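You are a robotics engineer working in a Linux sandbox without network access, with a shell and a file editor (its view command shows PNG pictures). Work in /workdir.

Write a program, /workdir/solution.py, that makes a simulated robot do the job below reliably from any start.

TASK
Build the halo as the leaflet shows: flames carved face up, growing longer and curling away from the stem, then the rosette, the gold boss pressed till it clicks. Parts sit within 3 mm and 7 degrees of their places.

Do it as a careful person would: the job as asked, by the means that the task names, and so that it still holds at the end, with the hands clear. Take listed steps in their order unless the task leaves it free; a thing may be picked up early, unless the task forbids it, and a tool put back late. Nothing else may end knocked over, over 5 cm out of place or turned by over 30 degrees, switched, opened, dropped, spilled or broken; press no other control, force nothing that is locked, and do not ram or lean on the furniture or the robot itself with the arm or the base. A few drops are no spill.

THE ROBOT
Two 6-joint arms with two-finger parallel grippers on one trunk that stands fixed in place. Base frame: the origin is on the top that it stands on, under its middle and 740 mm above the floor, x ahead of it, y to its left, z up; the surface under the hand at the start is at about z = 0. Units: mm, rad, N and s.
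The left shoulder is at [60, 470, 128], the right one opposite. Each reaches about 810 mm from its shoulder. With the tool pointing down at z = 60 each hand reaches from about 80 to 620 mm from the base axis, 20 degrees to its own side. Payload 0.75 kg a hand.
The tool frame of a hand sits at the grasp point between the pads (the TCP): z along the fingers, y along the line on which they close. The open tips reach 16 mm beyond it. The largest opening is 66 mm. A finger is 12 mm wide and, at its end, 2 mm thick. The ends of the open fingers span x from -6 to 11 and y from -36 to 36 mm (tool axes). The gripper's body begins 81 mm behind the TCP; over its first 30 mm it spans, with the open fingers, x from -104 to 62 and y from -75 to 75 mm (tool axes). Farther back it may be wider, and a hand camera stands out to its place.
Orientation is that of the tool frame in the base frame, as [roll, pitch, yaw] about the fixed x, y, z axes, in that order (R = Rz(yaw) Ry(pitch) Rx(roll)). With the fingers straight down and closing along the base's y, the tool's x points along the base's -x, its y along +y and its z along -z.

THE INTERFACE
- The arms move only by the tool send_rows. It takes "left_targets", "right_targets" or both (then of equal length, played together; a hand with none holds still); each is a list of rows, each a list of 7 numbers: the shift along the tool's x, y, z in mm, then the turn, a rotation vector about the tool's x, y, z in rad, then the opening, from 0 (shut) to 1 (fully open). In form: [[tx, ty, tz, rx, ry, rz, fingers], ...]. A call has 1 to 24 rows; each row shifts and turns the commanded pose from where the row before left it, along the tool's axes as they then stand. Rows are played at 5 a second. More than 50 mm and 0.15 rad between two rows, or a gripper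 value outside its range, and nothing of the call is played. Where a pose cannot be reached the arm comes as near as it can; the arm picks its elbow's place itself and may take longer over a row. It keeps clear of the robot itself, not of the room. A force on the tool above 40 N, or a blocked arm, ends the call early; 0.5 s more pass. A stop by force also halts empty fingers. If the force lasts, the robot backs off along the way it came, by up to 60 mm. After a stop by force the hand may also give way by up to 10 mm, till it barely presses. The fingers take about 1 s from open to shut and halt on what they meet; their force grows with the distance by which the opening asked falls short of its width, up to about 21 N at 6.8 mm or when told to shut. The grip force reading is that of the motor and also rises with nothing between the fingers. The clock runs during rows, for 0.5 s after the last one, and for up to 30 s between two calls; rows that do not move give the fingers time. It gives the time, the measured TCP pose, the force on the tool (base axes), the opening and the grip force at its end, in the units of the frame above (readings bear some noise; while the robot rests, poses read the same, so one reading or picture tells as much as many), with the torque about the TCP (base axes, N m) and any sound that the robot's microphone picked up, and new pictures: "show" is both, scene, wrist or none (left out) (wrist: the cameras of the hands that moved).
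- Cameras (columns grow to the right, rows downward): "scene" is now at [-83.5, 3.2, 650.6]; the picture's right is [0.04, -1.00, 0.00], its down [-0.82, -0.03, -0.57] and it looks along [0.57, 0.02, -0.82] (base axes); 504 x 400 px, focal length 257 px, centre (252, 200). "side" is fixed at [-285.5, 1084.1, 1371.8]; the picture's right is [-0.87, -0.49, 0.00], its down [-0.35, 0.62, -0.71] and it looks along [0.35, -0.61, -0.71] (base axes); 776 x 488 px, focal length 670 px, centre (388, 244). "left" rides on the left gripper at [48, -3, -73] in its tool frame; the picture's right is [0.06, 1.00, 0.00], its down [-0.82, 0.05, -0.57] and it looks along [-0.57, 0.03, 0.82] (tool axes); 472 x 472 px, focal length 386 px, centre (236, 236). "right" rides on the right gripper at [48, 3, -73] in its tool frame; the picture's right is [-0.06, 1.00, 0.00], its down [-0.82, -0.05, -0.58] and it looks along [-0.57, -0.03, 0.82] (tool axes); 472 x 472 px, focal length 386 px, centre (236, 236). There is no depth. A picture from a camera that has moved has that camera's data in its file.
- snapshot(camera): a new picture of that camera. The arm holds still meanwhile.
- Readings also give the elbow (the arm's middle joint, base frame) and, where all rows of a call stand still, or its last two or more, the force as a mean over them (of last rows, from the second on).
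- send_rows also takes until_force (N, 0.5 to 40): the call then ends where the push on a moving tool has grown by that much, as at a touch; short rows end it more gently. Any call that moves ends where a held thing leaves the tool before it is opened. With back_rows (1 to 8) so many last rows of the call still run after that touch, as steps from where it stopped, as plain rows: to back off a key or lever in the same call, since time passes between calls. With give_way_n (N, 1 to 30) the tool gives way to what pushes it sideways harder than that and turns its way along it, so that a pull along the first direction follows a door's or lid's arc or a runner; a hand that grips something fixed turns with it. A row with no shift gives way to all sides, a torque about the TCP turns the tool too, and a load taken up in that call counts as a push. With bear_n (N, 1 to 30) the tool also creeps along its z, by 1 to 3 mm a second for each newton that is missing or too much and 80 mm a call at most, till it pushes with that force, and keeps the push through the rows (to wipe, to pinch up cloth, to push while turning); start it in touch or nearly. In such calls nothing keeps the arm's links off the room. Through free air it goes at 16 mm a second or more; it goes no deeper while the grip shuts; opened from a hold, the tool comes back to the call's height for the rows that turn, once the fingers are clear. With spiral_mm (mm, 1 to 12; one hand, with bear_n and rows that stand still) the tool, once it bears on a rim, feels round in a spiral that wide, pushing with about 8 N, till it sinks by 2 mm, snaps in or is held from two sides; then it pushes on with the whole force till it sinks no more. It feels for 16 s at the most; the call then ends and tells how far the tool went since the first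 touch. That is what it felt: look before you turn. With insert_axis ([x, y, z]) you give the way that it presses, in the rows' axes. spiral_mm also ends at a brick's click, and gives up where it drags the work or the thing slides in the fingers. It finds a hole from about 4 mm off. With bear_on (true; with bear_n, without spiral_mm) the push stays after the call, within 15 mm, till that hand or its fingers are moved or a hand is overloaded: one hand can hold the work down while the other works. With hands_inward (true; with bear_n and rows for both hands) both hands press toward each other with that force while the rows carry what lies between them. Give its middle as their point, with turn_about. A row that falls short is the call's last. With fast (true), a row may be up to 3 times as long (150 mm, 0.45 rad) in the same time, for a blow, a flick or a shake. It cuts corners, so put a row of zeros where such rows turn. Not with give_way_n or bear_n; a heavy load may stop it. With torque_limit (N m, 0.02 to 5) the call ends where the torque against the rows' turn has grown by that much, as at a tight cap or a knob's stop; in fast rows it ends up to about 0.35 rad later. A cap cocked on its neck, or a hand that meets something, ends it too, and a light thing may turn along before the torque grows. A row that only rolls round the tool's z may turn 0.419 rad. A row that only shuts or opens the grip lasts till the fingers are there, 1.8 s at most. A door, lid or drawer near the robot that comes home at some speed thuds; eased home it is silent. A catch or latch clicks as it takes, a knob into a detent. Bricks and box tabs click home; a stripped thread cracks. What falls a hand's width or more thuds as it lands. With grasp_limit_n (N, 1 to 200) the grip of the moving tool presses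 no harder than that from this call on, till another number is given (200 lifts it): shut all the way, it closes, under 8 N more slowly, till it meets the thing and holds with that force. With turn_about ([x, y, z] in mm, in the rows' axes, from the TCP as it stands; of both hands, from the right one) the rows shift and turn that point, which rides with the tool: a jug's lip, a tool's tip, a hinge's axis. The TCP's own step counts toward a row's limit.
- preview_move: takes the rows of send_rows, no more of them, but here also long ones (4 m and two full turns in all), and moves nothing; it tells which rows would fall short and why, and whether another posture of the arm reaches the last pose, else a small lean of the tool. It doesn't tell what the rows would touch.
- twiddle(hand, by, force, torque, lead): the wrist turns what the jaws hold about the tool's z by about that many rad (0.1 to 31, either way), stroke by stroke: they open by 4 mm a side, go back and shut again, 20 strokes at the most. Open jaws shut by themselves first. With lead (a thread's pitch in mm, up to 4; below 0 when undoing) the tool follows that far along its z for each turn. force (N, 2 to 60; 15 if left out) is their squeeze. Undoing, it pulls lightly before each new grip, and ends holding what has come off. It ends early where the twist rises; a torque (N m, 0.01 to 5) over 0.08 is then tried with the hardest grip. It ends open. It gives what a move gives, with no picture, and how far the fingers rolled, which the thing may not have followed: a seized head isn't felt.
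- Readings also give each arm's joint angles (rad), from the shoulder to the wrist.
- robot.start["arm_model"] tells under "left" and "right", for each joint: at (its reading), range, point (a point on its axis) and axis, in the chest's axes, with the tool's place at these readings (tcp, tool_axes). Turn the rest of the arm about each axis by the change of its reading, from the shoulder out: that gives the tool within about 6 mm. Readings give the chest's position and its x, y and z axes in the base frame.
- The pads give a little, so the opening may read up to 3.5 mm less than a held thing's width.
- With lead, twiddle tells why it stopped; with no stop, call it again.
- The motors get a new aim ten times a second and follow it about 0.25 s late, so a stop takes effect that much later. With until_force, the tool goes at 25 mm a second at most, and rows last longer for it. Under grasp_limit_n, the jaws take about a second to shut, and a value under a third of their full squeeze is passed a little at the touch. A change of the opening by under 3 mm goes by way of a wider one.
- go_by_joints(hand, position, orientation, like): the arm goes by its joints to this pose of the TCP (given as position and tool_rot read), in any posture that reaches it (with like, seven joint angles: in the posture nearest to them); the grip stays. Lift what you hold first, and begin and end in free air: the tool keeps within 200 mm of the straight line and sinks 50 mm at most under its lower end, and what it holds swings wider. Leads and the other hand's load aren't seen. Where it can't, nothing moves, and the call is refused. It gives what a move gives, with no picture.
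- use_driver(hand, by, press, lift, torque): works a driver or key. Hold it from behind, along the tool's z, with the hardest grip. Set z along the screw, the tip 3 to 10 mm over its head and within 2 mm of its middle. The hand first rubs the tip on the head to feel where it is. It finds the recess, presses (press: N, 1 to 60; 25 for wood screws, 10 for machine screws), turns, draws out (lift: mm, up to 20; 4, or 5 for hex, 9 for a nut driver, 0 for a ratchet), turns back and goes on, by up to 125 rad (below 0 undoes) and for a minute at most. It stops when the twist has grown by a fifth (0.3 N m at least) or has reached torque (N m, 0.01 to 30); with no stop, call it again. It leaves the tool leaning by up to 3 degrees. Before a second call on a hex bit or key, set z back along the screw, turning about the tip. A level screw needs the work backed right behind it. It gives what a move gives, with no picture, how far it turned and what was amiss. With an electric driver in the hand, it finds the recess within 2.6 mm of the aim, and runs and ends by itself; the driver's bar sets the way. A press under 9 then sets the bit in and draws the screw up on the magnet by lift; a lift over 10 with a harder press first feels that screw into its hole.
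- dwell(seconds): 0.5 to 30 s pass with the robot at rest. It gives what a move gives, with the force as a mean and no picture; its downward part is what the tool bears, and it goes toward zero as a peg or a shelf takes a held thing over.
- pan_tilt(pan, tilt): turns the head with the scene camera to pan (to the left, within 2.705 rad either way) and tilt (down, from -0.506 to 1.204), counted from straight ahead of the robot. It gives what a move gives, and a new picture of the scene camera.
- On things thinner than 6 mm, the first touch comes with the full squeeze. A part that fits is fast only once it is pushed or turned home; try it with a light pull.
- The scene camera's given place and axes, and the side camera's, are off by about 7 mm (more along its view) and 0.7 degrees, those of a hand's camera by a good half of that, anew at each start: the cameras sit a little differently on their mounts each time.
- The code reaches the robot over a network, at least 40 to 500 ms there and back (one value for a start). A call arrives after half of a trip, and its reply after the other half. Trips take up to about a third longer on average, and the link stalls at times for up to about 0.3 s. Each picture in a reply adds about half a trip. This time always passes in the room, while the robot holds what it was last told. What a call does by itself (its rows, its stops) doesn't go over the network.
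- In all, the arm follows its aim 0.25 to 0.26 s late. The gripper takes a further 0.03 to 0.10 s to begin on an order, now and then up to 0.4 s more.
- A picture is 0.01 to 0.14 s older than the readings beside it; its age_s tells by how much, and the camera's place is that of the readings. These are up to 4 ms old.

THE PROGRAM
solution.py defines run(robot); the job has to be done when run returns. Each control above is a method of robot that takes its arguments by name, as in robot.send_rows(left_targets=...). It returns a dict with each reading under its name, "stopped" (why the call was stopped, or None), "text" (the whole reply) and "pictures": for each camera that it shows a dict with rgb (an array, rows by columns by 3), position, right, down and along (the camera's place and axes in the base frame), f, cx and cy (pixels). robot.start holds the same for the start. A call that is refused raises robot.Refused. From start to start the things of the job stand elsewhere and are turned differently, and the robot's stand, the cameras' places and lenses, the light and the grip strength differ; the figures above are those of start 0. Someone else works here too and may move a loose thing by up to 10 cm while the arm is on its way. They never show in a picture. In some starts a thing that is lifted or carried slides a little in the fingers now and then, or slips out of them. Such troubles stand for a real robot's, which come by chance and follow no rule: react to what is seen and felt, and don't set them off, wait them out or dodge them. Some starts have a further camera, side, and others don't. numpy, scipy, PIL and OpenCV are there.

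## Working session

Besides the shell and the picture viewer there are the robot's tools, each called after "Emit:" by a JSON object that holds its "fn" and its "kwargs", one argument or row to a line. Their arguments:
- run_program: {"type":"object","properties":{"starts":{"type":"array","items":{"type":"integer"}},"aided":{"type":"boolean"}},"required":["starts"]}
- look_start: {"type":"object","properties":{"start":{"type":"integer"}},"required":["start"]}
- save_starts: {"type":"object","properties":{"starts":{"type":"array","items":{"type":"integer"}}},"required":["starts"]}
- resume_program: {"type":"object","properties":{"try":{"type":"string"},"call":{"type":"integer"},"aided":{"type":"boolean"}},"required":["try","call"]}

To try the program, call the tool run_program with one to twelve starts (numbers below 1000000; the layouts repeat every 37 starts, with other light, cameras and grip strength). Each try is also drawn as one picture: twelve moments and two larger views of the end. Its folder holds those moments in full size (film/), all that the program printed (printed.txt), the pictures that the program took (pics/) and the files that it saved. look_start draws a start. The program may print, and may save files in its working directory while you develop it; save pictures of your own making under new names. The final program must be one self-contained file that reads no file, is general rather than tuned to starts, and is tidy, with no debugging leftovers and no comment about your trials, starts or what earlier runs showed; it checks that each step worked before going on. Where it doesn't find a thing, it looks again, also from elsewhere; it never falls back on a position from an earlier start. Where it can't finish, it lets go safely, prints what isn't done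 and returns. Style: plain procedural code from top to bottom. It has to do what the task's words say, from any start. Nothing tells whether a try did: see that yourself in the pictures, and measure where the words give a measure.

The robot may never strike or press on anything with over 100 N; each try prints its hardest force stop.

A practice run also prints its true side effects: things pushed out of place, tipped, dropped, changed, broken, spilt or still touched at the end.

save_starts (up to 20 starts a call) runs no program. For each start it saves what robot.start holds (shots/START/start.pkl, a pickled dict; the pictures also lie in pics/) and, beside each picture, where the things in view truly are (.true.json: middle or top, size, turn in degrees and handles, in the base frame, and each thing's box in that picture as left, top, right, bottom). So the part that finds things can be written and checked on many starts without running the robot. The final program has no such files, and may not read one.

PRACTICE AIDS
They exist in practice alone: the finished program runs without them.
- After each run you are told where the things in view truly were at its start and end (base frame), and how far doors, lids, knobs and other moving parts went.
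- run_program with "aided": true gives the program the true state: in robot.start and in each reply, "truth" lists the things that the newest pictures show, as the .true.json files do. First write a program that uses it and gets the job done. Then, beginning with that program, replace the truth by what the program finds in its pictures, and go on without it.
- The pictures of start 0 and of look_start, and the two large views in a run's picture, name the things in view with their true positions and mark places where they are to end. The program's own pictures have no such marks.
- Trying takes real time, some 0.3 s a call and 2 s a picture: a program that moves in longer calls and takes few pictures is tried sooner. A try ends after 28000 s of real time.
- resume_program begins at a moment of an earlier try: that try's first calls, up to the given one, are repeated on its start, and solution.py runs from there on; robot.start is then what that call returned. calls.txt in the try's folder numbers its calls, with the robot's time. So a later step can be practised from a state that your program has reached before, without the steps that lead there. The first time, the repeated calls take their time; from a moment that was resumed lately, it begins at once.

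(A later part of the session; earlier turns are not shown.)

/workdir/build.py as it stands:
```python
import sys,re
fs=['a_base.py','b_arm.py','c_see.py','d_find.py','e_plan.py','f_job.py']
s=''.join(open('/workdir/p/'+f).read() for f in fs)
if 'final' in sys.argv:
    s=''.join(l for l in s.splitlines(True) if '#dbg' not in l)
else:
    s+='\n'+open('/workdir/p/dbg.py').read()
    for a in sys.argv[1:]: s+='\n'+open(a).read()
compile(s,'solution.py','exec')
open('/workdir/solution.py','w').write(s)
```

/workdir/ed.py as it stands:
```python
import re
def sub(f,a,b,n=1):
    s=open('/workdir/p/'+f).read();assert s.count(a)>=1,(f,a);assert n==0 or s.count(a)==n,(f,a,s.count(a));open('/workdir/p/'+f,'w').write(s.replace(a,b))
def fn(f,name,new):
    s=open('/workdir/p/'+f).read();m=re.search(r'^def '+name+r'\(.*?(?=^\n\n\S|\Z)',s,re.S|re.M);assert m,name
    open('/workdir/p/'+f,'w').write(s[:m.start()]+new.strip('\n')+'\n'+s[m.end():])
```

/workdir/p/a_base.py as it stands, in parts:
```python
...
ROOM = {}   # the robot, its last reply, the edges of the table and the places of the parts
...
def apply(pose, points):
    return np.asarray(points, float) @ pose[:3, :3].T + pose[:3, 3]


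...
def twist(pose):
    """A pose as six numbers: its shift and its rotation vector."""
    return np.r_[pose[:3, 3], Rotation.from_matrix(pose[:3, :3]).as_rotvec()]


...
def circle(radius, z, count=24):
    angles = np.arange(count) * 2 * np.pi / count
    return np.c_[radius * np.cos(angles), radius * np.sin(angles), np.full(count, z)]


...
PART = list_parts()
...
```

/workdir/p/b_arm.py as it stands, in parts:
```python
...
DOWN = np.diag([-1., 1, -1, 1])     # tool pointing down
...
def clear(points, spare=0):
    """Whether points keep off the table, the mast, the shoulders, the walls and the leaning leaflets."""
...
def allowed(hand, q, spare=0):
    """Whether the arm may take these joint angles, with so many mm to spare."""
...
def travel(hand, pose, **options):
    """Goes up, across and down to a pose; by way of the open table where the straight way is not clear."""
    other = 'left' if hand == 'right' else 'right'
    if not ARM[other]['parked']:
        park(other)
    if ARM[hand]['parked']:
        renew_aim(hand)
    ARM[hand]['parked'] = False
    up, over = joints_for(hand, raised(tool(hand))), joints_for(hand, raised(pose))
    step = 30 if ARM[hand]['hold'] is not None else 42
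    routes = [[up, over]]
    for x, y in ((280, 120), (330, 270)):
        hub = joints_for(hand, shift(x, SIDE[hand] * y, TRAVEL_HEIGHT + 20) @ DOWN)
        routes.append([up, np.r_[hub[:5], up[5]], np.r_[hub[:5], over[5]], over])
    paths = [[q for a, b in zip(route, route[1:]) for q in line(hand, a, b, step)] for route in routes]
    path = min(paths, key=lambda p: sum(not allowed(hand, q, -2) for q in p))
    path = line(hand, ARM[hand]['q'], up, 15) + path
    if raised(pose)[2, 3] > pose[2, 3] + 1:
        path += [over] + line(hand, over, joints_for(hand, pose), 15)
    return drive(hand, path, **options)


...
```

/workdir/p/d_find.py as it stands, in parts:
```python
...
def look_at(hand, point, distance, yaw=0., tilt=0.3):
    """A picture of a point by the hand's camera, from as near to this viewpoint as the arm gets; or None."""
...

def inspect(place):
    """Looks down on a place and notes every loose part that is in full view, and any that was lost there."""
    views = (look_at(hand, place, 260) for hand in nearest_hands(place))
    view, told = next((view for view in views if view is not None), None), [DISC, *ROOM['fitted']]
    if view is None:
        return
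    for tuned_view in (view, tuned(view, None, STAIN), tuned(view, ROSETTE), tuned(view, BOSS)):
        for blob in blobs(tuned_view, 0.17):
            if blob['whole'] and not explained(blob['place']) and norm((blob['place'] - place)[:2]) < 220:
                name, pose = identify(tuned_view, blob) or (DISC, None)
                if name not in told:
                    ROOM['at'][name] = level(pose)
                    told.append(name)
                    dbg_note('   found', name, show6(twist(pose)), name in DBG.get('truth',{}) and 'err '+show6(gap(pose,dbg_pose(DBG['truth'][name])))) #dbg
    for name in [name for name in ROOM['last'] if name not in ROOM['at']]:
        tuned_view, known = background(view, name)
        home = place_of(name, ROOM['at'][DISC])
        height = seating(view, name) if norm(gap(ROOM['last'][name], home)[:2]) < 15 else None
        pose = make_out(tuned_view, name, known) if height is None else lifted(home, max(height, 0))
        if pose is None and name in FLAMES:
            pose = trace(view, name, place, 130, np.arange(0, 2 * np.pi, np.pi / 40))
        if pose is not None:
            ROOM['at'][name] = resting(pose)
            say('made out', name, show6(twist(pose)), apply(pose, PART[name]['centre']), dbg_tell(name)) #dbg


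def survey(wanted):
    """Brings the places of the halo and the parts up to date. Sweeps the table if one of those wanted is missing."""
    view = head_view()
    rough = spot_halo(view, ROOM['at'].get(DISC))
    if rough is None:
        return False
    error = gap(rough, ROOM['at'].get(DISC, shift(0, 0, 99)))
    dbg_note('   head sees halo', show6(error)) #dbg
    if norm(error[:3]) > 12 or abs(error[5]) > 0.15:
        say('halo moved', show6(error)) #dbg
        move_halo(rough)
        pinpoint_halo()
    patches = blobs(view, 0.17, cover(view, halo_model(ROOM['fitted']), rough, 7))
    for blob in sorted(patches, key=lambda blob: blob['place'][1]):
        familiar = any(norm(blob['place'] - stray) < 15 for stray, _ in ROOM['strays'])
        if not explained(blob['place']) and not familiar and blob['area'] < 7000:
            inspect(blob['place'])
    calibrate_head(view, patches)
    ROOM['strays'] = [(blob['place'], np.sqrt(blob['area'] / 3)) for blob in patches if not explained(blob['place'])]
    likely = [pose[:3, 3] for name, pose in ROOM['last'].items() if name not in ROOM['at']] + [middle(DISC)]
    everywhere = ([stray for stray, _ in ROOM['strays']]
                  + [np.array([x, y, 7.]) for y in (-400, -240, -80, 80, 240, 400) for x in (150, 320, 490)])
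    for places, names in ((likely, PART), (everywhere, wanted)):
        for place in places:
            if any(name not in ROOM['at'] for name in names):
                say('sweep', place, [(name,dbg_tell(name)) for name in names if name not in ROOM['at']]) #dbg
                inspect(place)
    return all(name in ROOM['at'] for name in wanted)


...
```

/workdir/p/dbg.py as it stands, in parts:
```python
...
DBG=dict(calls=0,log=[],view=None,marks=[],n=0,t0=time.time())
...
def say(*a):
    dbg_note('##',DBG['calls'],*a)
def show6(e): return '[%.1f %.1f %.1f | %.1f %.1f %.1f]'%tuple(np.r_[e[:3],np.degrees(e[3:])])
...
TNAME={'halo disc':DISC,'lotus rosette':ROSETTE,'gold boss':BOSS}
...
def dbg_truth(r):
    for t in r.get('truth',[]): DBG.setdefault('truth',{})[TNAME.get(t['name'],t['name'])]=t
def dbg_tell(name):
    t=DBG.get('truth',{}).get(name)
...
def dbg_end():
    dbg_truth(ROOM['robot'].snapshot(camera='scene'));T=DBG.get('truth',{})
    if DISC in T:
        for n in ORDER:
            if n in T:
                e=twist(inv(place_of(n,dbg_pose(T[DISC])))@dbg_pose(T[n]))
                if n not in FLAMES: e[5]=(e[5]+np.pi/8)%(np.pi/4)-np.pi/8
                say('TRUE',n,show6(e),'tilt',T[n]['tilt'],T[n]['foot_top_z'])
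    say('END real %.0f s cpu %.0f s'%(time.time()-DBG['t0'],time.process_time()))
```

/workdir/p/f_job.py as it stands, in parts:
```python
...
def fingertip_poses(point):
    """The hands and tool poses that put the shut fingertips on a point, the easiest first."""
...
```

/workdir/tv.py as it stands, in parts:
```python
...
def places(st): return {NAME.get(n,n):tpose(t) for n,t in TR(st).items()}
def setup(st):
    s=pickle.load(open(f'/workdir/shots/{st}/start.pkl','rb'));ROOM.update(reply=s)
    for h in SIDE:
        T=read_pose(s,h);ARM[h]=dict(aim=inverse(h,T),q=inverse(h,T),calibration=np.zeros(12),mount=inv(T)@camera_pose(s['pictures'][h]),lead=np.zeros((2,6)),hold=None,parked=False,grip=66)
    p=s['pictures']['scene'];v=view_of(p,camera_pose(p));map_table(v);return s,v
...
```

View /workdir/v/a.png

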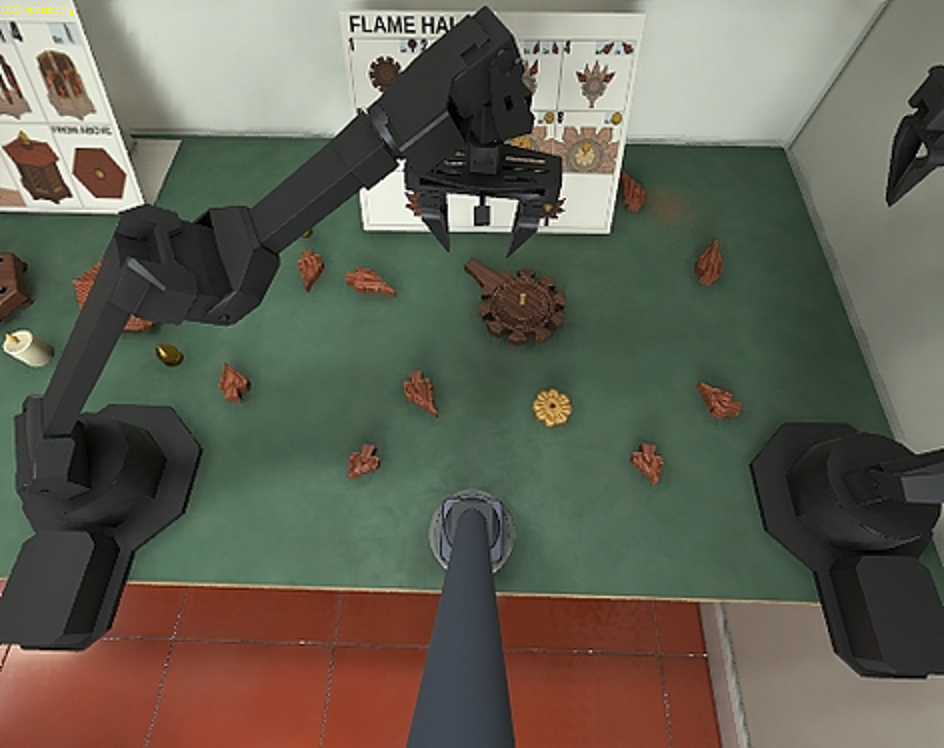

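```bash
cd /workdir; ls -d runs/*_start6; for r in $(ls -d runs/*_start6 | tail -2); do grep -h "nudge\|pick right long\|put right long" $r/log.txt; tail -1 $r/printed.txt; done; sed -i -E "s/\+ 0\.[0-9]+ \* z, ROOM\['back wall'\]/+ 0.5 * z, ROOM['back wall']/" p/b_arm.py; sed -i -E "s/np.ones\(\(1, 1[0-9]\)\)\)\[0\]$/np.ones((1, 15)))[0]/" p/c_see.py; grep -n "np.ones((1" p/c_see.py; cat > /tmp/a.py <<'E'
import tv
from tv import *
st=6;s,v=setup(st);P=places(st)
ys,ft=ROOM['foot'];print([(int(y),int(f)) for y,f in zip(ys,ft) if -280<y<-190])
ROOM.update(at={n:T for n,T in P.items() if n in PART},last={},fitted=[],strays=[])
name='right long flame';print(show6(twist(P[name])))
top = apply(ROOM['at'][name], [*PART[name]['centre'][:2], 14])
print([(h,show6(twist(p@DOWN))) for h,p in fingertip_poses(top)][:10])
print([step for step in circle(40, 0, 16) if clear(apply(ROOM['at'][name], PART[name]['footprint']) + step)])
print(clear(apply(ROOM['at'][name], PART[name]['footprint'])))
E
python3 /tmp/a.py
```

```text
runs/022_start6
runs/025_start6
runs/026_start6
## 151 nudge right long flame right [-37.   15.3   0. ]
## 160 nudge right long flame right [-40.   0.   0.]
## 169 nudge right long flame right [-37.  -15.3   0. ]
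## 178 pick right long flame right [16.0 1.2 18.5 | 0.0 0.0 0.0]
## 430 nudge boss right [-15.3 -37.    0. ]
Not done: boss
The halo is built and the boss has clicked.
164:    seen, centre, band, trials = inv(view['pose']) @ pose, model['centre'], np.ones((15, 15)), []
287:    far = cv2.morphologyEx((table * xs[:, None]).max(0)[None], cv2.MORPH_CLOSE, np.ones((1, 39)))[0]
291:    facing = cv2.morphologyEx(facing[None], cv2.MORPH_OPEN, np.ones((1, 21)))[0]
292:    foot = cv2.erode(np.where(facing, far, ROOM['back wall'])[None], np.ones((1, 15)))[0]
[(-279, 753), (-276, 753), (-273, 753), (-270, 753), (-267, 753), (-264, 753), (-261, 753), (-258, 753), (-255, 753), (-252, 753), (-249, 753), (-246, 753), (-243, 753), (-240, 753), (-237, 516), (-234, 516), (-231, 516), (-228, 516), (-225, 513), (-222, 513), (-219, 513), (-216, 513), (-213, 513), (-210, 513), (-207, 513), (-204, 513), (-201, 513), (-198, 513), (-195, 513), (-192, 513)]
[573.2 -270.4 0.0 | 0.0 0.0 -9.0]
[('right', '[592.3 -272.8 30.0 | 15.0 -22.4 110.5]'), ('right', '[594.8 -278.9 27.4 | 19.9 14.2 -70.1]'), ('right', '[587.8 -270.8 29.3 | -5.2 -26.5 110.5]'), ('right', '[590.4 -277.2 28.1 | 24.1 -4.0 -70.1]'), ('right', '[596.9 -277.6 27.9 | 34.0 -6.2 20.0]'), ('right', '[595.0 -276.0 29.0 | 30.4 -19.9 64.3]'), ('right', '[596.8 -279.8 26.4 | 33.8 7.6 -24.5]'), ('right', '[592.3 -275.9 29.0 | 22.5 -33.5 108.4]'), ('right', '[594.8 -281.3 25.3 | 29.8 21.3 -68.8]'), ('right', '[588.2 -273.2 29.0 | 7.4 -35.6 64.3]')]
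[array([40.,  0.,  0.]), array([-40.,   0.,   0.]), array([-37. , -15.3,   0. ]), array([-28.3, -28.3,   0. ]), array([-15.3, -37. ,   0. ]), array([ -0., -40.,   0.]), array([ 15.3, -37. ,   0. ]), array([ 28.3, -28.3,   0. ]), array([ 37. , -15.3,   0. ])]
True
```

```bash
cd /workdir; cat > /tmp/e.py <<'E'
from ed import *
sub('b_arm.py',"""    path = min(paths, key=lambda p: sum(not allowed(hand, q, -2) for q in p))
""","""    path = min(paths, key=lambda p: sum(not allowed(hand, q, spare) for q in p for spare in (-6, -2, 4)))
    if not all(allowed(hand, q, -2) for q in path): say('ROUTE', [[sum(not allowed(hand, q, s) for q in p) for s in (-15, -6, -2, 4)] for p in paths]) #dbg
""")
sub('d_find.py','''def inspect(place):''','''def inspect(place, distance=260, yaw=0.):''')
sub('d_find.py','''look_at(hand, place, 260) for''','''look_at(hand, place, distance, yaw) for''')
sub('d_find.py','''    everywhere = ([stray for stray, _ in ROOM['strays']]
                  + [np.array([x, y, 7.]) for y in (-400, -240, -80, 80, 240, 400) for x in (150, 320, 490)])
    for places, names in ((likely, PART), (everywhere, wanted)):
''','''    strays = [stray for stray, _ in ROOM['strays']]
    everywhere = [np.array([x, y, 7.]) for y in (-400, -240, -80, 80, 240, 400) for x in (150, 320, 490)]
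    for places, names, viewpoint in ((likely, PART, ()), (strays, wanted, (200, 1.2)), (everywhere, wanted, ())):
''')
sub('d_find.py','''#dbg
                inspect(place)
''','''#dbg
                inspect(place, *viewpoint)
''')
sub('dbg.py',"""    say('END real""","""    for n,t in T.items():
        if n not in PART and n in DBG['first']:
            d=norm(np.subtract(t['centre'],DBG['first'][n]['centre']))
            if d>2: say('TRUE MOVED',n,round(d),DBG['first'][n]['centre'],t['centre'])
    say('END real""")
sub('dbg.py',"""    for t in r.get('truth',[]): DBG.setdefault('truth',{})[TNAME.get(t['name'],t['name'])]=t
""","""    for t in r.get('truth',[]): DBG.setdefault('truth',{})[TNAME.get(t['name'],t['name'])]=t;DBG.setdefault('first',{}).setdefault(t['name'],t)
""")
E
python3 /tmp/e.py; python3 build.py; cat > res.sh <<'E'
#!/bin/bash
# verdicts of a batch: res.sh 031
for d in runs/$1_start*; do
python3 - $d <<'P'
import sys,re
d=sys.argv[1];L=open(d+'/log.txt').read().split('\n')
T=[l for l in L if ' TRUE ' in l and 'MOVED' not in l]
E=[[float(x) for x in re.search(r'\[(.*?)\]',l).group(1).replace('|','').split()] for l in T]
w=max([((e[0]**2+e[1]**2+e[2]**2)**.5,l.split('TRUE ')[1].split(' [')[0]) for e,l in zip(E,T)],default=(0,''))
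a=max([abs(e[5]) for e,l in zip(E,T) if 'boss' not in l],default=0)
c=lambda k:sum(k in l for l in L)
t=[l for l in L if re.match(r'\d+ [lr] t',l)][-1].split()[2]
print(d[5:],len(T),'%.1fmm %s %.1fdeg'%(w[0],w[1],a),t,'| pick',c(' pick '),'ins',c(' insert '),'nudge',c(' nudge '),'sweep',c(' sweep '),'press',c(' pressed '),'route',c('ROUTE'),'stop',c('STOP ')-c('STOP? '),'thud',c('thud'),'pop',c('pop'),[l.split('MOVED')[1] for l in L if 'MOVED' in l],open(d+'/printed.txt').read().strip()[-60:])
P
done
E
chmod +x res.sh; ./res.sh 030
```

```text
030_start12 11 0.7mm right long flame 1.0deg t1272 | pick 14 ins 11 nudge 0 sweep 0 press 1 route 0 stop -1 thud 0 pop 0 [] The halo is built and the boss has clicked.
030_start14 11 1.0mm left short flame 1.0deg t1383 | pick 16 ins 13 nudge 0 sweep 0 press 0 route 0 stop -1 thud 0 pop 0 [] The halo is built and the boss has clicked.
030_start18 11 1.0mm rosette 1.0deg t1311 | pick 15 ins 12 nudge 0 sweep 0 press 4 route 0 stop 0 thud 0 pop 0 [] The halo is built and the boss has clicked.
030_start20 11 1.4mm right long flame 1.0deg t1427 | pick 17 ins 11 nudge 0 sweep 0 press 2 route 0 stop 0 thud 0 pop 0 [] The halo is built and the boss has clicked.
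030_start21 11 1.3mm left short flame 1.0deg t1378 | pick 17 ins 11 nudge 0 sweep 0 press 2 route 0 stop -1 thud 0 pop 0 [] The halo is built and the boss has clicked.
030_start25 11 1.1mm crown flame 1.0deg t1155 | pick 13 ins 12 nudge 0 sweep 0 press 1 route 0 stop -1 thud 0 pop 0 [] The halo is built and the boss has clicked.
030_start26 11 380.0mm crown flame 140.0deg t248 | pick 0 ins 0 nudge 0 sweep 22 press 0 route 0 stop 0 thud 0 pop 0 [] hort flame, left tiny flame, right tiny flame, rosette, boss
030_start27 11 0.9mm right short flame 1.0deg t1463 | pick 17 ins 14 nudge 0 sweep 0 press 3 route 0 stop 1 thud 0 pop 0 [] The halo is built and the boss has clicked.
030_start28 11 431.4mm right medium flame 171.0deg t251 | pick 0 ins 0 nudge 0 sweep 22 press 0 route 0 stop 0 thud 0 pop 0 [] hort flame, left tiny flame, right tiny flame, rosette, boss
030_start29 11 1.2mm right short flame 2.0deg t1415 | pick 12 ins 13 nudge 0 sweep 0 press 5 route 0 stop -1 thud 0 pop 0 [] The halo is built and the boss has clicked.
030_start3 11 1.1mm left long flame 1.0deg t1518 | pick 15 ins 11 nudge 0 sweep 0 press 1 route 0 stop -1 thud 0 pop 0 [] The halo is built and the boss has clicked.
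030_start30 11 1.2mm right short flame 1.0deg t1378 | pick 16 ins 12 nudge 0 sweep 0 press 3 route 0 stop -1 thud 0 pop 0 [] The halo is built and the boss has clicked.
```

Emit:
{"fn": "run_program", "kwargs": {
  "starts": [12,26,28,6,16,17,19,31,33,34,35,36],
  "aided": true
}}

```text
start 12: the program ran to its end; ended at 1224 s after 282 calls; force stops 0; side effects: none; picture: runs/031_start12/film.png
truly, at the start (base frame, mm): halo disc middle [334.0, -50.0, 19.0], turned -29.0 degrees; crown flame middle [196.0, -348.0, 8.0], turned 9.0 degrees; left long flame middle [119.0, 67.0, 8.0], turned 148.0 degrees; right long flame middle [131.0, -55.0, 8.0], turned 44.0 degrees; left medium flame middle [288.0, 156.0, 8.0], turned 100.0 degrees; right medium flame middle [225.0, 237.0, 8.0], turned -10.0 degrees; left short flame middle [33.0, -108.0, 8.0], turned -169.0 degrees; right short flame middle [126.0, 198.0, 8.0], turned -15.0 degrees; left tiny flame middle [512.0, 249.0, 8.0], turned -20.0 degrees; right tiny flame middle [184.0, -168.0, 8.0], turned -24.0 degrees; lotus rosette middle [310.0, -270.0, 7.0], turned -40.0 degrees; gold boss middle [387.0, 106.0, 9.0], turned 50.0 degrees; halo leaflet middle [569.0, -60.0, 133.0], turned -90.0 degrees; bud finial middle [190.0, 400.0, 21.0], turned -90.0 degrees
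truly, at the end (base frame, mm): halo disc middle [184.0, -11.0, 19.0], turned -76.0 degrees; crown flame middle [305.0, 19.0, 8.0], turned 13.0 degrees; left long flame middle [271.0, 63.0, 8.0], turned 49.0 degrees; right long flame middle [296.0, -36.0, 8.0], turned -23.0 degrees; left medium flame middle [216.0, 81.0, 8.0], turned 87.0 degrees; right medium flame middle [241.0, 267.0, 8.0], turned -57.0 degrees; left short flame middle [33.0, -108.0, 8.0], turned -169.0 degrees; right short flame middle [126.0, 198.0, 8.0], turned -15.0 degrees; left tiny flame middle [512.0, 249.0, 8.0], turned -20.0 degrees; right tiny flame middle [184.0, -168.0, 8.0], turned -24.0 degrees; lotus rosette middle [310.0, -270.0, 7.0], turned -40.0 degrees; gold boss middle [387.0, 106.0, 9.0], turned 50.0 degrees; lantern roof middle [315.0, 495.0, 32.0], turned -90.0 degrees; bud finial middle [190.0, 400.0, 21.0], turned -90.0 degrees; battery candle middle [190.0, 600.0, 31.0], turned -90.0 degrees; lantern base middle [285.0, 740.0, 20.0], turned -90.0 degrees
Not done: right medium flame, left short flame, right short flame, left tiny flame, right tiny flame, rosette, boss

start 26: the program ran to its end; ended at 1447 s after 406 calls; force stops 0; side effects: none; picture: runs/031_start26/film.png
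truly, at the start (base frame, mm): halo disc middle [254.0, -63.0, 19.0], turned -2.0 degrees; crown flame middle [95.0, -293.0, 8.0], turned 118.0 degrees; left long flame middle [400.0, 95.0, 8.0], turned -101.0 degrees; right long flame middle [90.0, 58.0, 8.0], turned 96.0 degrees; left medium flame middle [253.0, 295.0, 8.0], turned 53.0 degrees; right medium flame middle [234.0, 103.0, 8.0], turned 62.0 degrees; left short flame middle [378.0, -142.0, 8.0], turned 120.0 degrees; right short flame middle [163.0, 205.0, 8.0], turned 32.0 degrees; left tiny flame middle [378.0, 206.0, 8.0], turned -123.0 degrees; right tiny flame middle [187.0, -219.0, 8.0], turned 84.0 degrees; lotus rosette middle [415.0, -328.0, 7.0], turned 139.0 degrees; gold boss middle [299.0, 97.0, 9.0], turned -174.0 degrees; halo leaflet middle [559.0, 9.0, 133.0], turned -90.0 degrees
truly, at the end (base frame, mm): halo disc middle [198.0, -24.0, 19.0], turned -3.0 degrees; crown flame middle [203.0, 100.0, 8.0], turned 88.0 degrees; left long flame middle [152.0, 80.0, 8.0], turned 123.0 degrees; right long flame middle [253.0, 76.0, 8.0], turned 52.0 degrees; left medium flame middle [120.0, 34.0, 8.0], turned 159.0 degrees; right medium flame middle [281.0, 27.0, 8.0], turned 16.0 degrees; left short flame middle [121.0, -18.0, 8.0], turned -165.0 degrees; right short flame middle [275.0, -25.0, 8.0], turned -20.0 degrees; left tiny flame middle [152.0, -56.0, 8.0], turned -129.0 degrees; right tiny flame middle [241.0, -60.0, 8.0], turned -57.0 degrees; lotus rosette middle [199.0, 2.0, 23.0], turned 179.0 degrees; gold boss middle [199.0, 2.0, 38.0], turned -170.0 degrees; lantern roof middle [315.0, 545.0, 32.0], turned -90.0 degrees; bud finial middle [190.0, 450.0, 21.0], turned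 -90.0 degrees; battery candle middle [190.0, 650.0, 31.0], turned -90.0 degrees; lantern base middle [285.0, 790.0, 20.0], turned -90.0 degrees
The halo is built and the boss has clicked.

start 28: the program ran to its end; ended at 975 s after 281 calls; force stops 0; side effects: none; picture: runs/031_start28/film.png
truly, at the start (base frame, mm): halo disc middle [295.0, 1.0, 19.0], turned -96.0 degrees; crown flame middle [279.0, -342.0, 8.0], turned 96.0 degrees; left long flame middle [242.0, 168.0, 8.0], turned -42.0 degrees; right long flame middle [457.0, -348.0, 8.0], turned -163.0 degrees; left medium flame middle [425.0, 255.0, 8.0], turned -105.0 degrees; right medium flame middle [161.0, 341.0, 8.0], turned 50.0 degrees; left short flame middle [298.0, -160.0, 8.0], turned -166.0 degrees; right short flame middle [334.0, 129.0, 8.0], turned 174.0 degrees; left tiny flame middle [450.0, 152.0, 8.0], turned 10.0 degrees; right tiny flame middle [436.0, -139.0, 8.0], turned -98.0 degrees; lotus rosette middle [207.0, -178.0, 7.0], turned -52.0 degrees; gold boss middle [456.0, 13.0, 9.0], turned 177.0 degrees; halo leaflet middle [601.0, -3.0, 133.0], turned -90.0 degrees
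truly, at the end (base frame, mm): halo disc middle [172.0, -7.0, 19.0], turned -71.0 degrees; crown flame middle [290.0, 33.0, 8.0], turned 18.0 degrees; left long flame middle [253.0, 74.0, 8.0], turned 54.0 degrees; right long flame middle [286.0, -22.0, 8.0], turned -18.0 degrees; left medium flame middle [197.0, 87.0, 8.0], turned 92.0 degrees; right medium flame middle [161.0, 341.0, 8.0], turned 50.0 degrees; left short flame middle [298.0, -160.0, 8.0], turned -166.0 degrees; right short flame middle [334.0, 129.0, 8.0], turned 174.0 degrees; left tiny flame middle [450.0, 152.0, 8.0], turned 10.0 degrees; right tiny flame middle [436.0, -139.0, 8.0], turned -98.0 degrees; lotus rosette middle [207.0, -178.0, 7.0], turned -52.0 degrees; gold boss middle [456.0, 13.0, 9.0], turned 177.0 degrees; bud finial middle [240.0, 450.0, 21.0], turned -90.0 degrees; lantern roof middle [365.0, 545.0, 32.0], turned -90.0 degrees; battery candle middle [240.0, 650.0, 31.0], turned -90.0 degrees; lantern base middle [335.0, 790.0, 20.0], turned -90.0 degrees
Not done: right medium flame, left short flame, right short flame, left tiny flame, right tiny flame, rosette, boss

start 6: the program ran to its end; ended at 1670 s after 503 calls; force stops 0; side effects: none; picture: runs/031_start6/film.png
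truly, at the start (base frame, mm): halo disc middle [363.0, -49.0, 19.0], turned 137.0 degrees; crown flame middle [446.0, -379.0, 8.0], turned -19.0 degrees; left long flame middle [385.0, 171.0, 8.0], turned -90.0 degrees; right long flame middle [600.0, -271.0, 8.0], turned -9.0 degrees; left medium flame middle [405.0, 271.0, 8.0], turned -154.0 degrees; right medium flame middle [188.0, 79.0, 8.0], turned -169.0 degrees; left short flame middle [191.0, -340.0, 8.0], turned 67.0 degrees; right short flame middle [203.0, 347.0, 8.0], turned 7.0 degrees; left tiny flame middle [88.0, 146.0, 8.0], turned 170.0 degrees; right tiny flame middle [99.0, -229.0, 8.0], turned 170.0 degrees; lotus rosette middle [176.0, -107.0, 7.0], turned -143.0 degrees; gold boss middle [491.0, 298.0, 9.0], turned -177.0 degrees; halo leaflet middle [596.0, -10.0, 133.0], turned -89.0 degrees
truly, at the end (base frame, mm): halo disc middle [188.0, -19.0, 19.0], turned -72.0 degrees; crown flame middle [306.0, 20.0, 8.0], turned 19.0 degrees; left long flame middle [269.0, 62.0, 8.0], turned 55.0 degrees; right long flame middle [302.0, -35.0, 8.0], turned -17.0 degrees; left medium flame middle [214.0, 75.0, 8.0], turned 91.0 degrees; right medium flame middle [265.0, -79.0, 8.0], turned -54.0 degrees; left short flame middle [167.0, 54.0, 8.0], turned 126.0 degrees; right short flame middle [215.0, -91.0, 8.0], turned -90.0 degrees; left tiny flame middle [142.0, 13.0, 8.0], turned 161.0 degrees; right tiny flame middle [170.0, -72.0, 8.0], turned -126.0 degrees; lotus rosette middle [213.0, -11.0, 23.0], turned -117.0 degrees; gold boss middle [213.0, -11.0, 38.0], turned 129.0 degrees; bud finial middle [240.0, 450.0, 21.0], turned -90.0 degrees; lantern roof middle [365.0, 545.0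, 32.0], turned -90.0 degrees; battery candle middle [240.0, 650.0, 31.0], turned -90.0 degrees; lantern base middle [335.0, 790.0, 20.0], turned -90.0 degrees
The halo is built and the boss has clicked.

start 16: the program ran to its end; ended at 1294 s after 377 calls; force stops 0; side effects: none; picture: runs/031_start16/film.png
truly, at the start (base frame, mm): halo disc middle [288.0, -15.0, 19.0], turned -93.0 degrees; crown flame middle [115.0, -155.0, 8.0], turned 57.0 degrees; left long flame middle [191.0, 343.0, 8.0], turned -118.0 degrees; right long flame middle [250.0, -140.0, 8.0], turned 17.0 degrees; left medium flame middle [134.0, 153.0, 8.0], turned -140.0 degrees; right medium flame middle [393.0, 268.0, 8.0], turned -68.0 degrees; left short flame middle [378.0, -190.0, 8.0], turned -96.0 degrees; right short flame middle [365.0, 137.0, 8.0], turned 23.0 degrees; left tiny flame middle [235.0, 132.0, 8.0], turned -165.0 degrees; right tiny flame middle [209.0, -334.0, 8.0], turned -36.0 degrees; lotus rosette middle [506.0, -440.0, 7.0], turned 159.0 degrees; gold boss middle [497.0, 327.0, 9.0], turned 35.0 degrees; halo leaflet middle [579.0, -65.0, 133.0], turned -101.0 degrees
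truly, at the end (base frame, mm): halo disc middle [220.0, 6.0, 19.0], turned 112.0 degrees; crown flame middle [104.0, -40.0, 8.0], turned -159.0 degrees; left long flame middle [144.0, -80.0, 8.0], turned -122.0 degrees; right long flame middle [106.0, 15.0, 8.0], turned 165.0 degrees; left medium flame middle [200.0, -90.0, 8.0], turned -86.0 degrees; right medium flame middle [139.0, 61.0, 8.0], turned 129.0 degrees; left short flame middle [246.0, -66.0, 8.0], turned -50.0 degrees; right short flame middle [189.0, 76.0, 8.0], turned 95.0 degrees; left tiny flame middle [268.0, -23.0, 8.0], turned -14.0 degrees; right tiny flame middle [234.0, 60.0, 8.0], turned 59.0 degrees; lotus rosette middle [196.0, -4.0, 23.0], turned -113.0 degrees; gold boss middle [196.0, -4.0, 38.0], turned -16.0 degrees; bud finial middle [240.0, 450.0, 21.0], turned -90.0 degrees; lantern roof middle [365.0, 545.0, 32.0], turned -90.0 degrees; battery candle middle [240.0, 650.0, 31.0], turned -90.0 degrees; lantern base middle [335.0, 790.0, 20.0], turned -90.0 degrees
The halo is built and the boss has clicked.

start 17: the program ran to its end; ended at 1339 s after 388 calls; force stops 0; side effects: none; picture: runs/031_start17/film.png
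truly, at the start (base frame, mm): halo disc middle [260.0, 27.0, 19.0], turned 85.0 degrees; crown flame middle [134.0, -180.0, 8.0], turned -97.0 degrees; left long flame middle [335.0, 320.0, 8.0], turned -13.0 degrees; right long flame middle [123.0, -302.0, 8.0], turned -111.0 degrees; left medium flame middle [320.0, 222.0, 8.0], turned 116.0 degrees; right medium flame middle [243.0, -210.0, 8.0], turned -81.0 degrees; left short flame middle [379.0, -188.0, 8.0], turned 84.0 degrees; right short flame middle [196.0, 172.0, 8.0], turned 111.0 degrees; left tiny flame middle [164.0, 253.0, 8.0], turned -137.0 degrees; right tiny flame middle [312.0, -303.0, 8.0], turned 30.0 degrees; lotus rosette middle [410.0, 2.0, 7.0], turned -73.0 degrees; gold boss middle [82.0, 21.0, 9.0], turned 169.0 degrees; lantern roof middle [315.0, 545.0, 32.0], turned -90.0 degrees; bud finial middle [190.0, 450.0, 21.0], turned -90.0 degrees; battery candle middle [190.0, 650.0, 31.0], turned -90.0 degrees; lantern leaflet middle [568.0, 790.0, 133.0], turned -90.0 degrees
truly, at the end (base frame, mm): halo disc middle [189.0, -2.0, 19.0], turned -73.0 degrees; crown flame middle [307.0, 35.0, 8.0], turned 18.0 degrees; left long flame middle [271.0, 77.0, 8.0], turned 54.0 degrees; right long flame middle [302.0, -20.0, 8.0], turned -19.0 degrees; left medium flame middle [216.0, 91.0, 8.0], turned 90.0 degrees; right medium flame middle [265.0, -64.0, 8.0], turned -55.0 degrees; left short flame middle [168.0, 72.0, 8.0], turned 125.0 degrees; right short flame middle [214.0, -75.0, 8.0], turned -91.0 degrees; left tiny flame middle [143.0, 31.0, 8.0], turned 161.0 degrees; right tiny flame middle [170.0, -55.0, 8.0], turned -127.0 degrees; lotus rosette middle [214.0, 5.0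, 23.0], turned 62.0 degrees; gold boss middle [214.0, 5.0, 38.0], turned 86.0 degrees; lantern roof middle [315.0, 545.0, 32.0], turned -90.0 degrees; bud finial middle [190.0, 450.0, 21.0], turned -90.0 degrees; battery candle middle [190.0, 650.0, 31.0], turned -90.0 degrees; lantern base middle [285.0, 790.0, 20.0], turned -90.0 degrees
The halo is built and the boss has clicked.

start 19: the program ran to its end; ended at 1578 s after 450 calls; force stops 0; side effects: none; picture: runs/031_start19/film.png
truly, at the start (base frame, mm): halo disc middle [267.0, 33.0, 19.0], turned -103.0 degrees; crown flame middle [272.0, -306.0, 8.0], turned -35.0 degrees; left long flame middle [552.0, 283.0, 8.0], turned 125.0 degrees; right long flame middle [432.0, 24.0, 8.0], turned 58.0 degrees; left medium flame middle [396.0, 204.0, 8.0], turned -125.0 degrees; right medium flame middle [343.0, -161.0, 8.0], turned -107.0 degrees; left short flame middle [132.0, -225.0, 8.0], turned -73.0 degrees; right short flame middle [350.0, 381.0, 8.0], turned 108.0 degrees; left tiny flame middle [192.0, 207.0, 8.0], turned 101.0 degrees; right tiny flame middle [434.0, -195.0, 8.0], turned 36.0 degrees; lotus rosette middle [163.0, -115.0, 7.0], turned -134.0 degrees; gold boss middle [276.0, 290.0, 9.0], turned -64.0 degrees; halo leaflet middle [610.0, -43.0, 133.0], turned -87.0 degrees; bud finial middle [240.0, 450.0, 21.0], turned -90.0 degrees
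truly, at the end (base frame, mm): halo disc middle [189.0, 3.0, 19.0], turned -78.0 degrees; crown flame middle [310.0, 29.0, 8.0], turned 12.0 degrees; left long flame middle [278.0, 74.0, 8.0], turned 49.0 degrees; right long flame middle [299.0, -25.0, 8.0], turned -24.0 degrees; left medium flame middle [224.0, 94.0, 8.0], turned 85.0 degrees; right medium flame middle [259.0, -65.0, 8.0], turned -60.0 degrees; left short flame middle [175.0, 78.0, 8.0], turned 120.0 degrees; right short flame middle [207.0, -71.0, 8.0], turned -96.0 degrees; left tiny flame middle [146.0, 40.0, 8.0], turned 156.0 degrees; right tiny flame middle [165.0, -48.0, 8.0], turned -132.0 degrees; lotus rosette middle [214.0, 9.0, 23.0], turned -33.0 degrees; gold boss middle [214.0, 8.0, 38.0], turned -115.0 degrees; bud finial middle [240.0, 450.0, 21.0], turned -90.0 degrees; lantern roof middle [365.0, 545.0, 32.0], turned -90.0 degrees; battery candle middle [240.0, 650.0, 31.0], turned -90.0 degrees; lantern base middle [335.0, 790.0, 20.0], turned -90.0 degrees
The halo is built and the boss has clicked.

start 31: the program ran to its end; ended at 1209 s after 282 calls; force stops 0; side effects: none; picture: runs/031_start31/film.png
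truly, at the start (base frame, mm): halo disc middle [218.0, -30.0, 19.0], turned -146.0 degrees; crown flame middle [278.0, -466.0, 8.0], turned -70.0 degrees; left long flame middle [416.0, 77.0, 8.0], turned -36.0 degrees; right long flame middle [583.0, -321.0, 8.0], turned -127.0 degrees; left medium flame middle [323.0, 402.0, 8.0], turned 17.0 degrees; right medium flame middle [337.0, 203.0, 8.0], turned 159.0 degrees; left short flame middle [273.0, -333.0, 8.0], turned -149.0 degrees; right short flame middle [281.0, 125.0, 8.0], turned -167.0 degrees; left tiny flame middle [435.0, 264.0, 8.0], turned -18.0 degrees; right tiny flame middle [300.0, -239.0, 8.0], turned -7.0 degrees; lotus rosette middle [371.0, -491.0, 7.0], turned 164.0 degrees; gold boss middle [356.0, 305.0, 9.0], turned -90.0 degrees; lantern roof middle [365.0, 545.0, 32.0], turned -90.0 degrees; bud finial middle [240.0, 450.0, 21.0], turned -90.0 degrees; battery candle middle [240.0, 650.0, 31.0], turned -90.0 degrees; lantern base middle [335.0, 790.0, 20.0], turned -90.0 degrees
truly, at the end (base frame, mm): halo disc middle [189.0, -10.0, 19.0], turned -71.0 degrees; crown flame middle [306.0, 29.0, 8.0], turned 18.0 degrees; left long flame middle [270.0, 71.0, 8.0], turned 54.0 degrees; right long flame middle [302.0, -26.0, 8.0], turned -18.0 degrees; left medium flame middle [214.0, 84.0, 8.0], turned 92.0 degrees; right medium flame middle [324.0, 111.0, 12.0], turned -96.0 degrees; left short flame middle [273.0, -333.0, 8.0], turned -149.0 degrees; right short flame middle [281.0, 125.0, 8.0], turned -167.0 degrees; left tiny flame middle [435.0, 264.0, 8.0], turned -18.0 degrees; right tiny flame middle [300.0, -239.0, 8.0], turned -7.0 degrees; lotus rosette middle [371.0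, -491.0, 7.0], turned 164.0 degrees; gold boss middle [356.0, 305.0, 9.0], turned -90.0 degrees; bud finial middle [240.0, 450.0, 21.0], turned -90.0 degrees; lantern roof middle [365.0, 545.0, 32.0], turned -90.0 degrees; battery candle middle [240.0, 650.0, 31.0], turned -90.0 degrees; lantern base middle [335.0, 790.0, 20.0], turned -90.0 degrees
Not done: right medium flame, left short flame, right short flame, left tiny flame, right tiny flame, rosette, boss

start 33: the program ran to its end; ended at 1493 s after 407 calls; force stops 0; side effects: none; picture: runs/031_start33/film.png
truly, at the start (base frame, mm): halo disc middle [324.0, -31.0, 19.0], turned -136.0 degrees; crown flame middle [328.0, -398.0, 8.0], turned 168.0 degrees; left long flame middle [391.0, 160.0, 8.0], turned 86.0 degrees; right long flame middle [153.0, -226.0, 8.0], turned -137.0 degrees; left medium flame middle [437.0, 334.0, 8.0], turned 41.0 degrees; right medium flame middle [196.0, 254.0, 8.0], turned -125.0 degrees; left short flame middle [287.0, -203.0, 8.0], turned -16.0 degrees; right short flame middle [97.0, 26.0, 8.0], turned -151.0 degrees; left tiny flame middle [248.0, 148.0, 8.0], turned 128.0 degrees; right tiny flame middle [460.0, -352.0, 8.0], turned 105.0 degrees; lotus rosette middle [407.0, -200.0, 7.0], turned -58.0 degrees; gold boss middle [329.0, 271.0, 9.0], turned -80.0 degrees; lantern roof middle [365.0, 545.0, 32.0], turned -90.0 degrees; bud finial middle [240.0, 450.0, 21.0], turned -90.0 degrees; battery candle middle [240.0, 650.0, 31.0], turned -90.0 degrees; lantern base middle [335.0, 790.0, 20.0], turned -90.0 degrees
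truly, at the end (base frame, mm): halo disc middle [212.0, 28.0, 19.0], turned 179.0 degrees; crown flame middle [211.0, -96.0, 8.0], turned -90.0 degrees; left long flame middle [261.0, -75.0, 8.0], turned -55.0 degrees; right long flame middle [160.0, -74.0, 8.0], turned -126.0 degrees; left medium flame middle [292.0, -27.0, 8.0], turned -19.0 degrees; right medium flame middle [130.0, -25.0, 8.0], turned -162.0 degrees; left short flame middle [288.0, 25.0, 8.0], turned 17.0 degrees; right short flame middle [135.0, 27.0, 8.0], turned 161.0 degrees; left tiny flame middle [257.0, 62.0, 8.0], turned 53.0 degrees; right tiny flame middle [167.0, 63.0, 8.0], turned 125.0 degrees; lotus rosette middle [212.0, 3.0, 23.0], turned -45.0 degrees; gold boss middle [211.0, 2.0, 38.0], turned -117.0 degrees; bud finial middle [240.0, 450.0, 21.0], turned -90.0 degrees; lantern roof middle [365.0, 545.0, 32.0], turned -90.0 degrees; battery candle middle [240.0, 650.0, 31.0], turned -90.0 degrees; lantern base middle [335.0, 790.0, 20.0], turned -90.0 degrees
The halo is built and the boss has clicked.

start 34: the program ran to its end; ended at 1357 s after 379 calls; force stops 0; side effects: none; picture: runs/031_start34/film.png
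truly, at the start (base frame, mm): halo disc middle [224.0, -45.0, 19.0], turned -105.0 degrees; crown flame middle [117.0, -320.0, 8.0], turned 85.0 degrees; left long flame middle [372.0, 121.0, 8.0], turned 159.0 degrees; right long flame middle [241.0, -349.0, 8.0], turned 155.0 degrees; left medium flame middle [149.0, 180.0, 8.0], turned -132.0 degrees; right medium flame middle [250.0, 118.0, 8.0], turned 87.0 degrees; left short flame middle [382.0, -256.0, 8.0], turned 91.0 degrees; right short flame middle [368.0, 230.0, 8.0], turned -91.0 degrees; left tiny flame middle [381.0, -16.0, 8.0], turned 101.0 degrees; right tiny flame middle [176.0, -230.0, 8.0], turned -167.0 degrees; lotus rosette middle [350.0, -469.0, 7.0], turned 60.0 degrees; gold boss middle [405.0, -127.0, 9.0], turned -13.0 degrees; halo leaflet middle [557.0, -99.0, 133.0], turned -93.0 degrees
truly, at the end (base frame, mm): halo disc middle [207.0, -31.0, 19.0], turned 36.0 degrees; crown flame middle [135.0, 70.0, 8.0], turned 126.0 degrees; left long flame middle [106.0, 23.0, 8.0], turned 162.0 degrees; right long flame middle [188.0, 82.0, 8.0], turned 90.0 degrees; left medium flame middle [110.0, -34.0, 8.0], turned -161.0 degrees; right medium flame middle [241.0, 61.0, 8.0], turned 54.0 degrees; left short flame middle [144.0, -74.0, 8.0], turned -125.0 degrees; right short flame middle [268.0, 16.0, 8.0], turned 17.0 degrees; left tiny flame middle [191.0, -84.0, 8.0], turned -90.0 degrees; right tiny flame middle [263.0, -32.0, 8.0], turned -19.0 degrees; lotus rosette middle [192.0, -10.0, 23.0], turned 127.0 degrees; gold boss middle [192.0, -10.0, 38.0], turned 5.0 degrees; lantern roof middle [315.0, 495.0, 32.0], turned -90.0 degrees; bud finial middle [190.0, 400.0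, 21.0], turned -90.0 degrees; battery candle middle [190.0, 600.0, 31.0], turned -90.0 degrees; lantern base middle [285.0, 740.0, 20.0], turned -90.0 degrees
The halo is built and the boss has clicked.

start 35: the program ran to its end; ended at 1640 s after 375 calls; force stops 0; side effects: lan roof was pushed out of place; picture: runs/031_start35/film.png
truly, at the start (base frame, mm): halo disc middle [133.0, -112.0, 19.0], turned 91.0 degrees; crown flame middle [372.0, -534.0, 8.0], turned -179.0 degrees; left long flame middle [464.0, -4.0, 8.0], turned -162.0 degrees; right long flame middle [325.0, -265.0, 8.0], turned 88.0 degrees; left medium flame middle [222.0, 19.0, 8.0], turned -114.0 degrees; right medium flame middle [579.0, 51.0, 8.0], turned 179.0 degrees; left short flame middle [379.0, -358.0, 8.0], turned -176.0 degrees; right short flame middle [366.0, 20.0, 8.0], turned 66.0 degrees; left tiny flame middle [451.0, -86.0, 8.0], turned 130.0 degrees; right tiny flame middle [288.0, -165.0, 8.0], turned -133.0 degrees; lotus rosette middle [131.0, -237.0, 7.0], turned 37.0 degrees; gold boss middle [181.0, 205.0, 9.0], turned 12.0 degrees; lantern base middle [335.0, 590.0, 20.0], turned -90.0 degrees; lantern roof middle [365.0, 345.0, 32.0], turned -90.0 degrees; battery candle middle [240.0, 450.0, 31.0], turned -90.0 degrees; lantern leaflet middle [619.0, 590.0, 133.0], turned -90.0 degrees
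truly, at the end (base frame, mm): halo disc middle [188.0, -22.0, 19.0], turned -36.0 degrees; crown flame middle [262.0, 78.0, 8.0], turned 53.0 degrees; left long flame middle [208.0, 91.0, 8.0], turned 89.0 degrees; right long flame middle [290.0, 31.0, 8.0], turned 17.0 degrees; left medium flame middle [154.0, 69.0, 8.0], turned 127.0 degrees; right medium flame middle [387.0, 304.0, 17.0], turned -25.0 degrees; left short flame middle [379.0, -358.0, 8.0], turned -176.0 degrees; right short flame middle [366.0, 20.0, 8.0], turned 66.0 degrees; left tiny flame middle [451.0, -86.0, 8.0], turned 130.0 degrees; right tiny flame middle [288.0, -165.0, 8.0], turned -133.0 degrees; lotus rosette middle [131.0, -237.0, 7.0], turned 37.0 degrees; gold boss middle [181.0, 205.0, 9.0], turned 12.0 degrees; battery candle middle [240.0, 450.0, 31.0], turned -90.0 degrees; lantern roof middle [376.0, 405.0, 32.0], turned -77.0 degrees; lantern base middle [335.0, 590.0, 20.0], turned -90.0 degrees; bud finial middle [240.0, 250.0, 21.0], turned -90.0 degrees
Not done: right medium flame, left short flame, right short flame, left tiny flame, right tiny flame, rosette, boss

start 36: the program ran to its end; ended at 1399 s after 399 calls; force stops 0; side effects: none; picture: runs/031_start36/film.png
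truly, at the start (base frame, mm): halo disc middle [277.0, 6.0, 19.0], turned 69.0 degrees; crown flame middle [132.0, -202.0, 8.0], turned -105.0 degrees; left long flame middle [356.0, 170.0, 8.0], turned 92.0 degrees; right long flame middle [447.0, 14.0, 8.0], turned 39.0 degrees; left medium flame middle [261.0, 332.0, 8.0], turned -81.0 degrees; right medium flame middle [185.0, 202.0, 8.0], turned -128.0 degrees; left short flame middle [237.0, -323.0, 8.0], turned 170.0 degrees; right short flame middle [344.0, 298.0, 8.0], turned -45.0 degrees; left tiny flame middle [455.0, 214.0, 8.0], turned 142.0 degrees; right tiny flame middle [486.0, -320.0, 8.0], turned -158.0 degrees; lotus rosette middle [330.0, -175.0, 7.0], turned 130.0 degrees; gold boss middle [579.0, 263.0, 9.0], turned 163.0 degrees; halo leaflet middle [619.0, -10.0, 133.0], turned -90.0 degrees
truly, at the end (base frame, mm): halo disc middle [177.0, -12.0, 19.0], turned -75.0 degrees; crown flame middle [297.0, 21.0, 8.0], turned 16.0 degrees; left long flame middle [263.0, 64.0, 8.0], turned 51.0 degrees; right long flame middle [290.0, -34.0, 8.0], turned -21.0 degrees; left medium flame middle [208.0, 80.0, 8.0], turned 87.0 degrees; right medium flame middle [251.0, -76.0, 8.0], turned -57.0 degrees; left short flame middle [159.0, 62.0, 8.0], turned 123.0 degrees; right short flame middle [200.0, -86.0, 8.0], turned -93.0 degrees; left tiny flame middle [133.0, 22.0, 8.0], turned 159.0 degrees; right tiny flame middle [157.0, -65.0, 8.0], turned -128.0 degrees; lotus rosette middle [202.0, -5.0, 23.0], turned 150.0 degrees; gold boss middle [203.0, -5.0, 38.0], turned 66.0 degrees; bud finial middle [240.0, 450.0, 21.0], turned -90.0 degrees; lantern roof middle [365.0, 545.0, 32.0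], turned -90.0 degrees; battery candle middle [240.0, 650.0, 31.0], turned -90.0 degrees; lantern base middle [335.0, 790.0, 20.0], turned -90.0 degrees
The halo is built and the boss has clicked.
```

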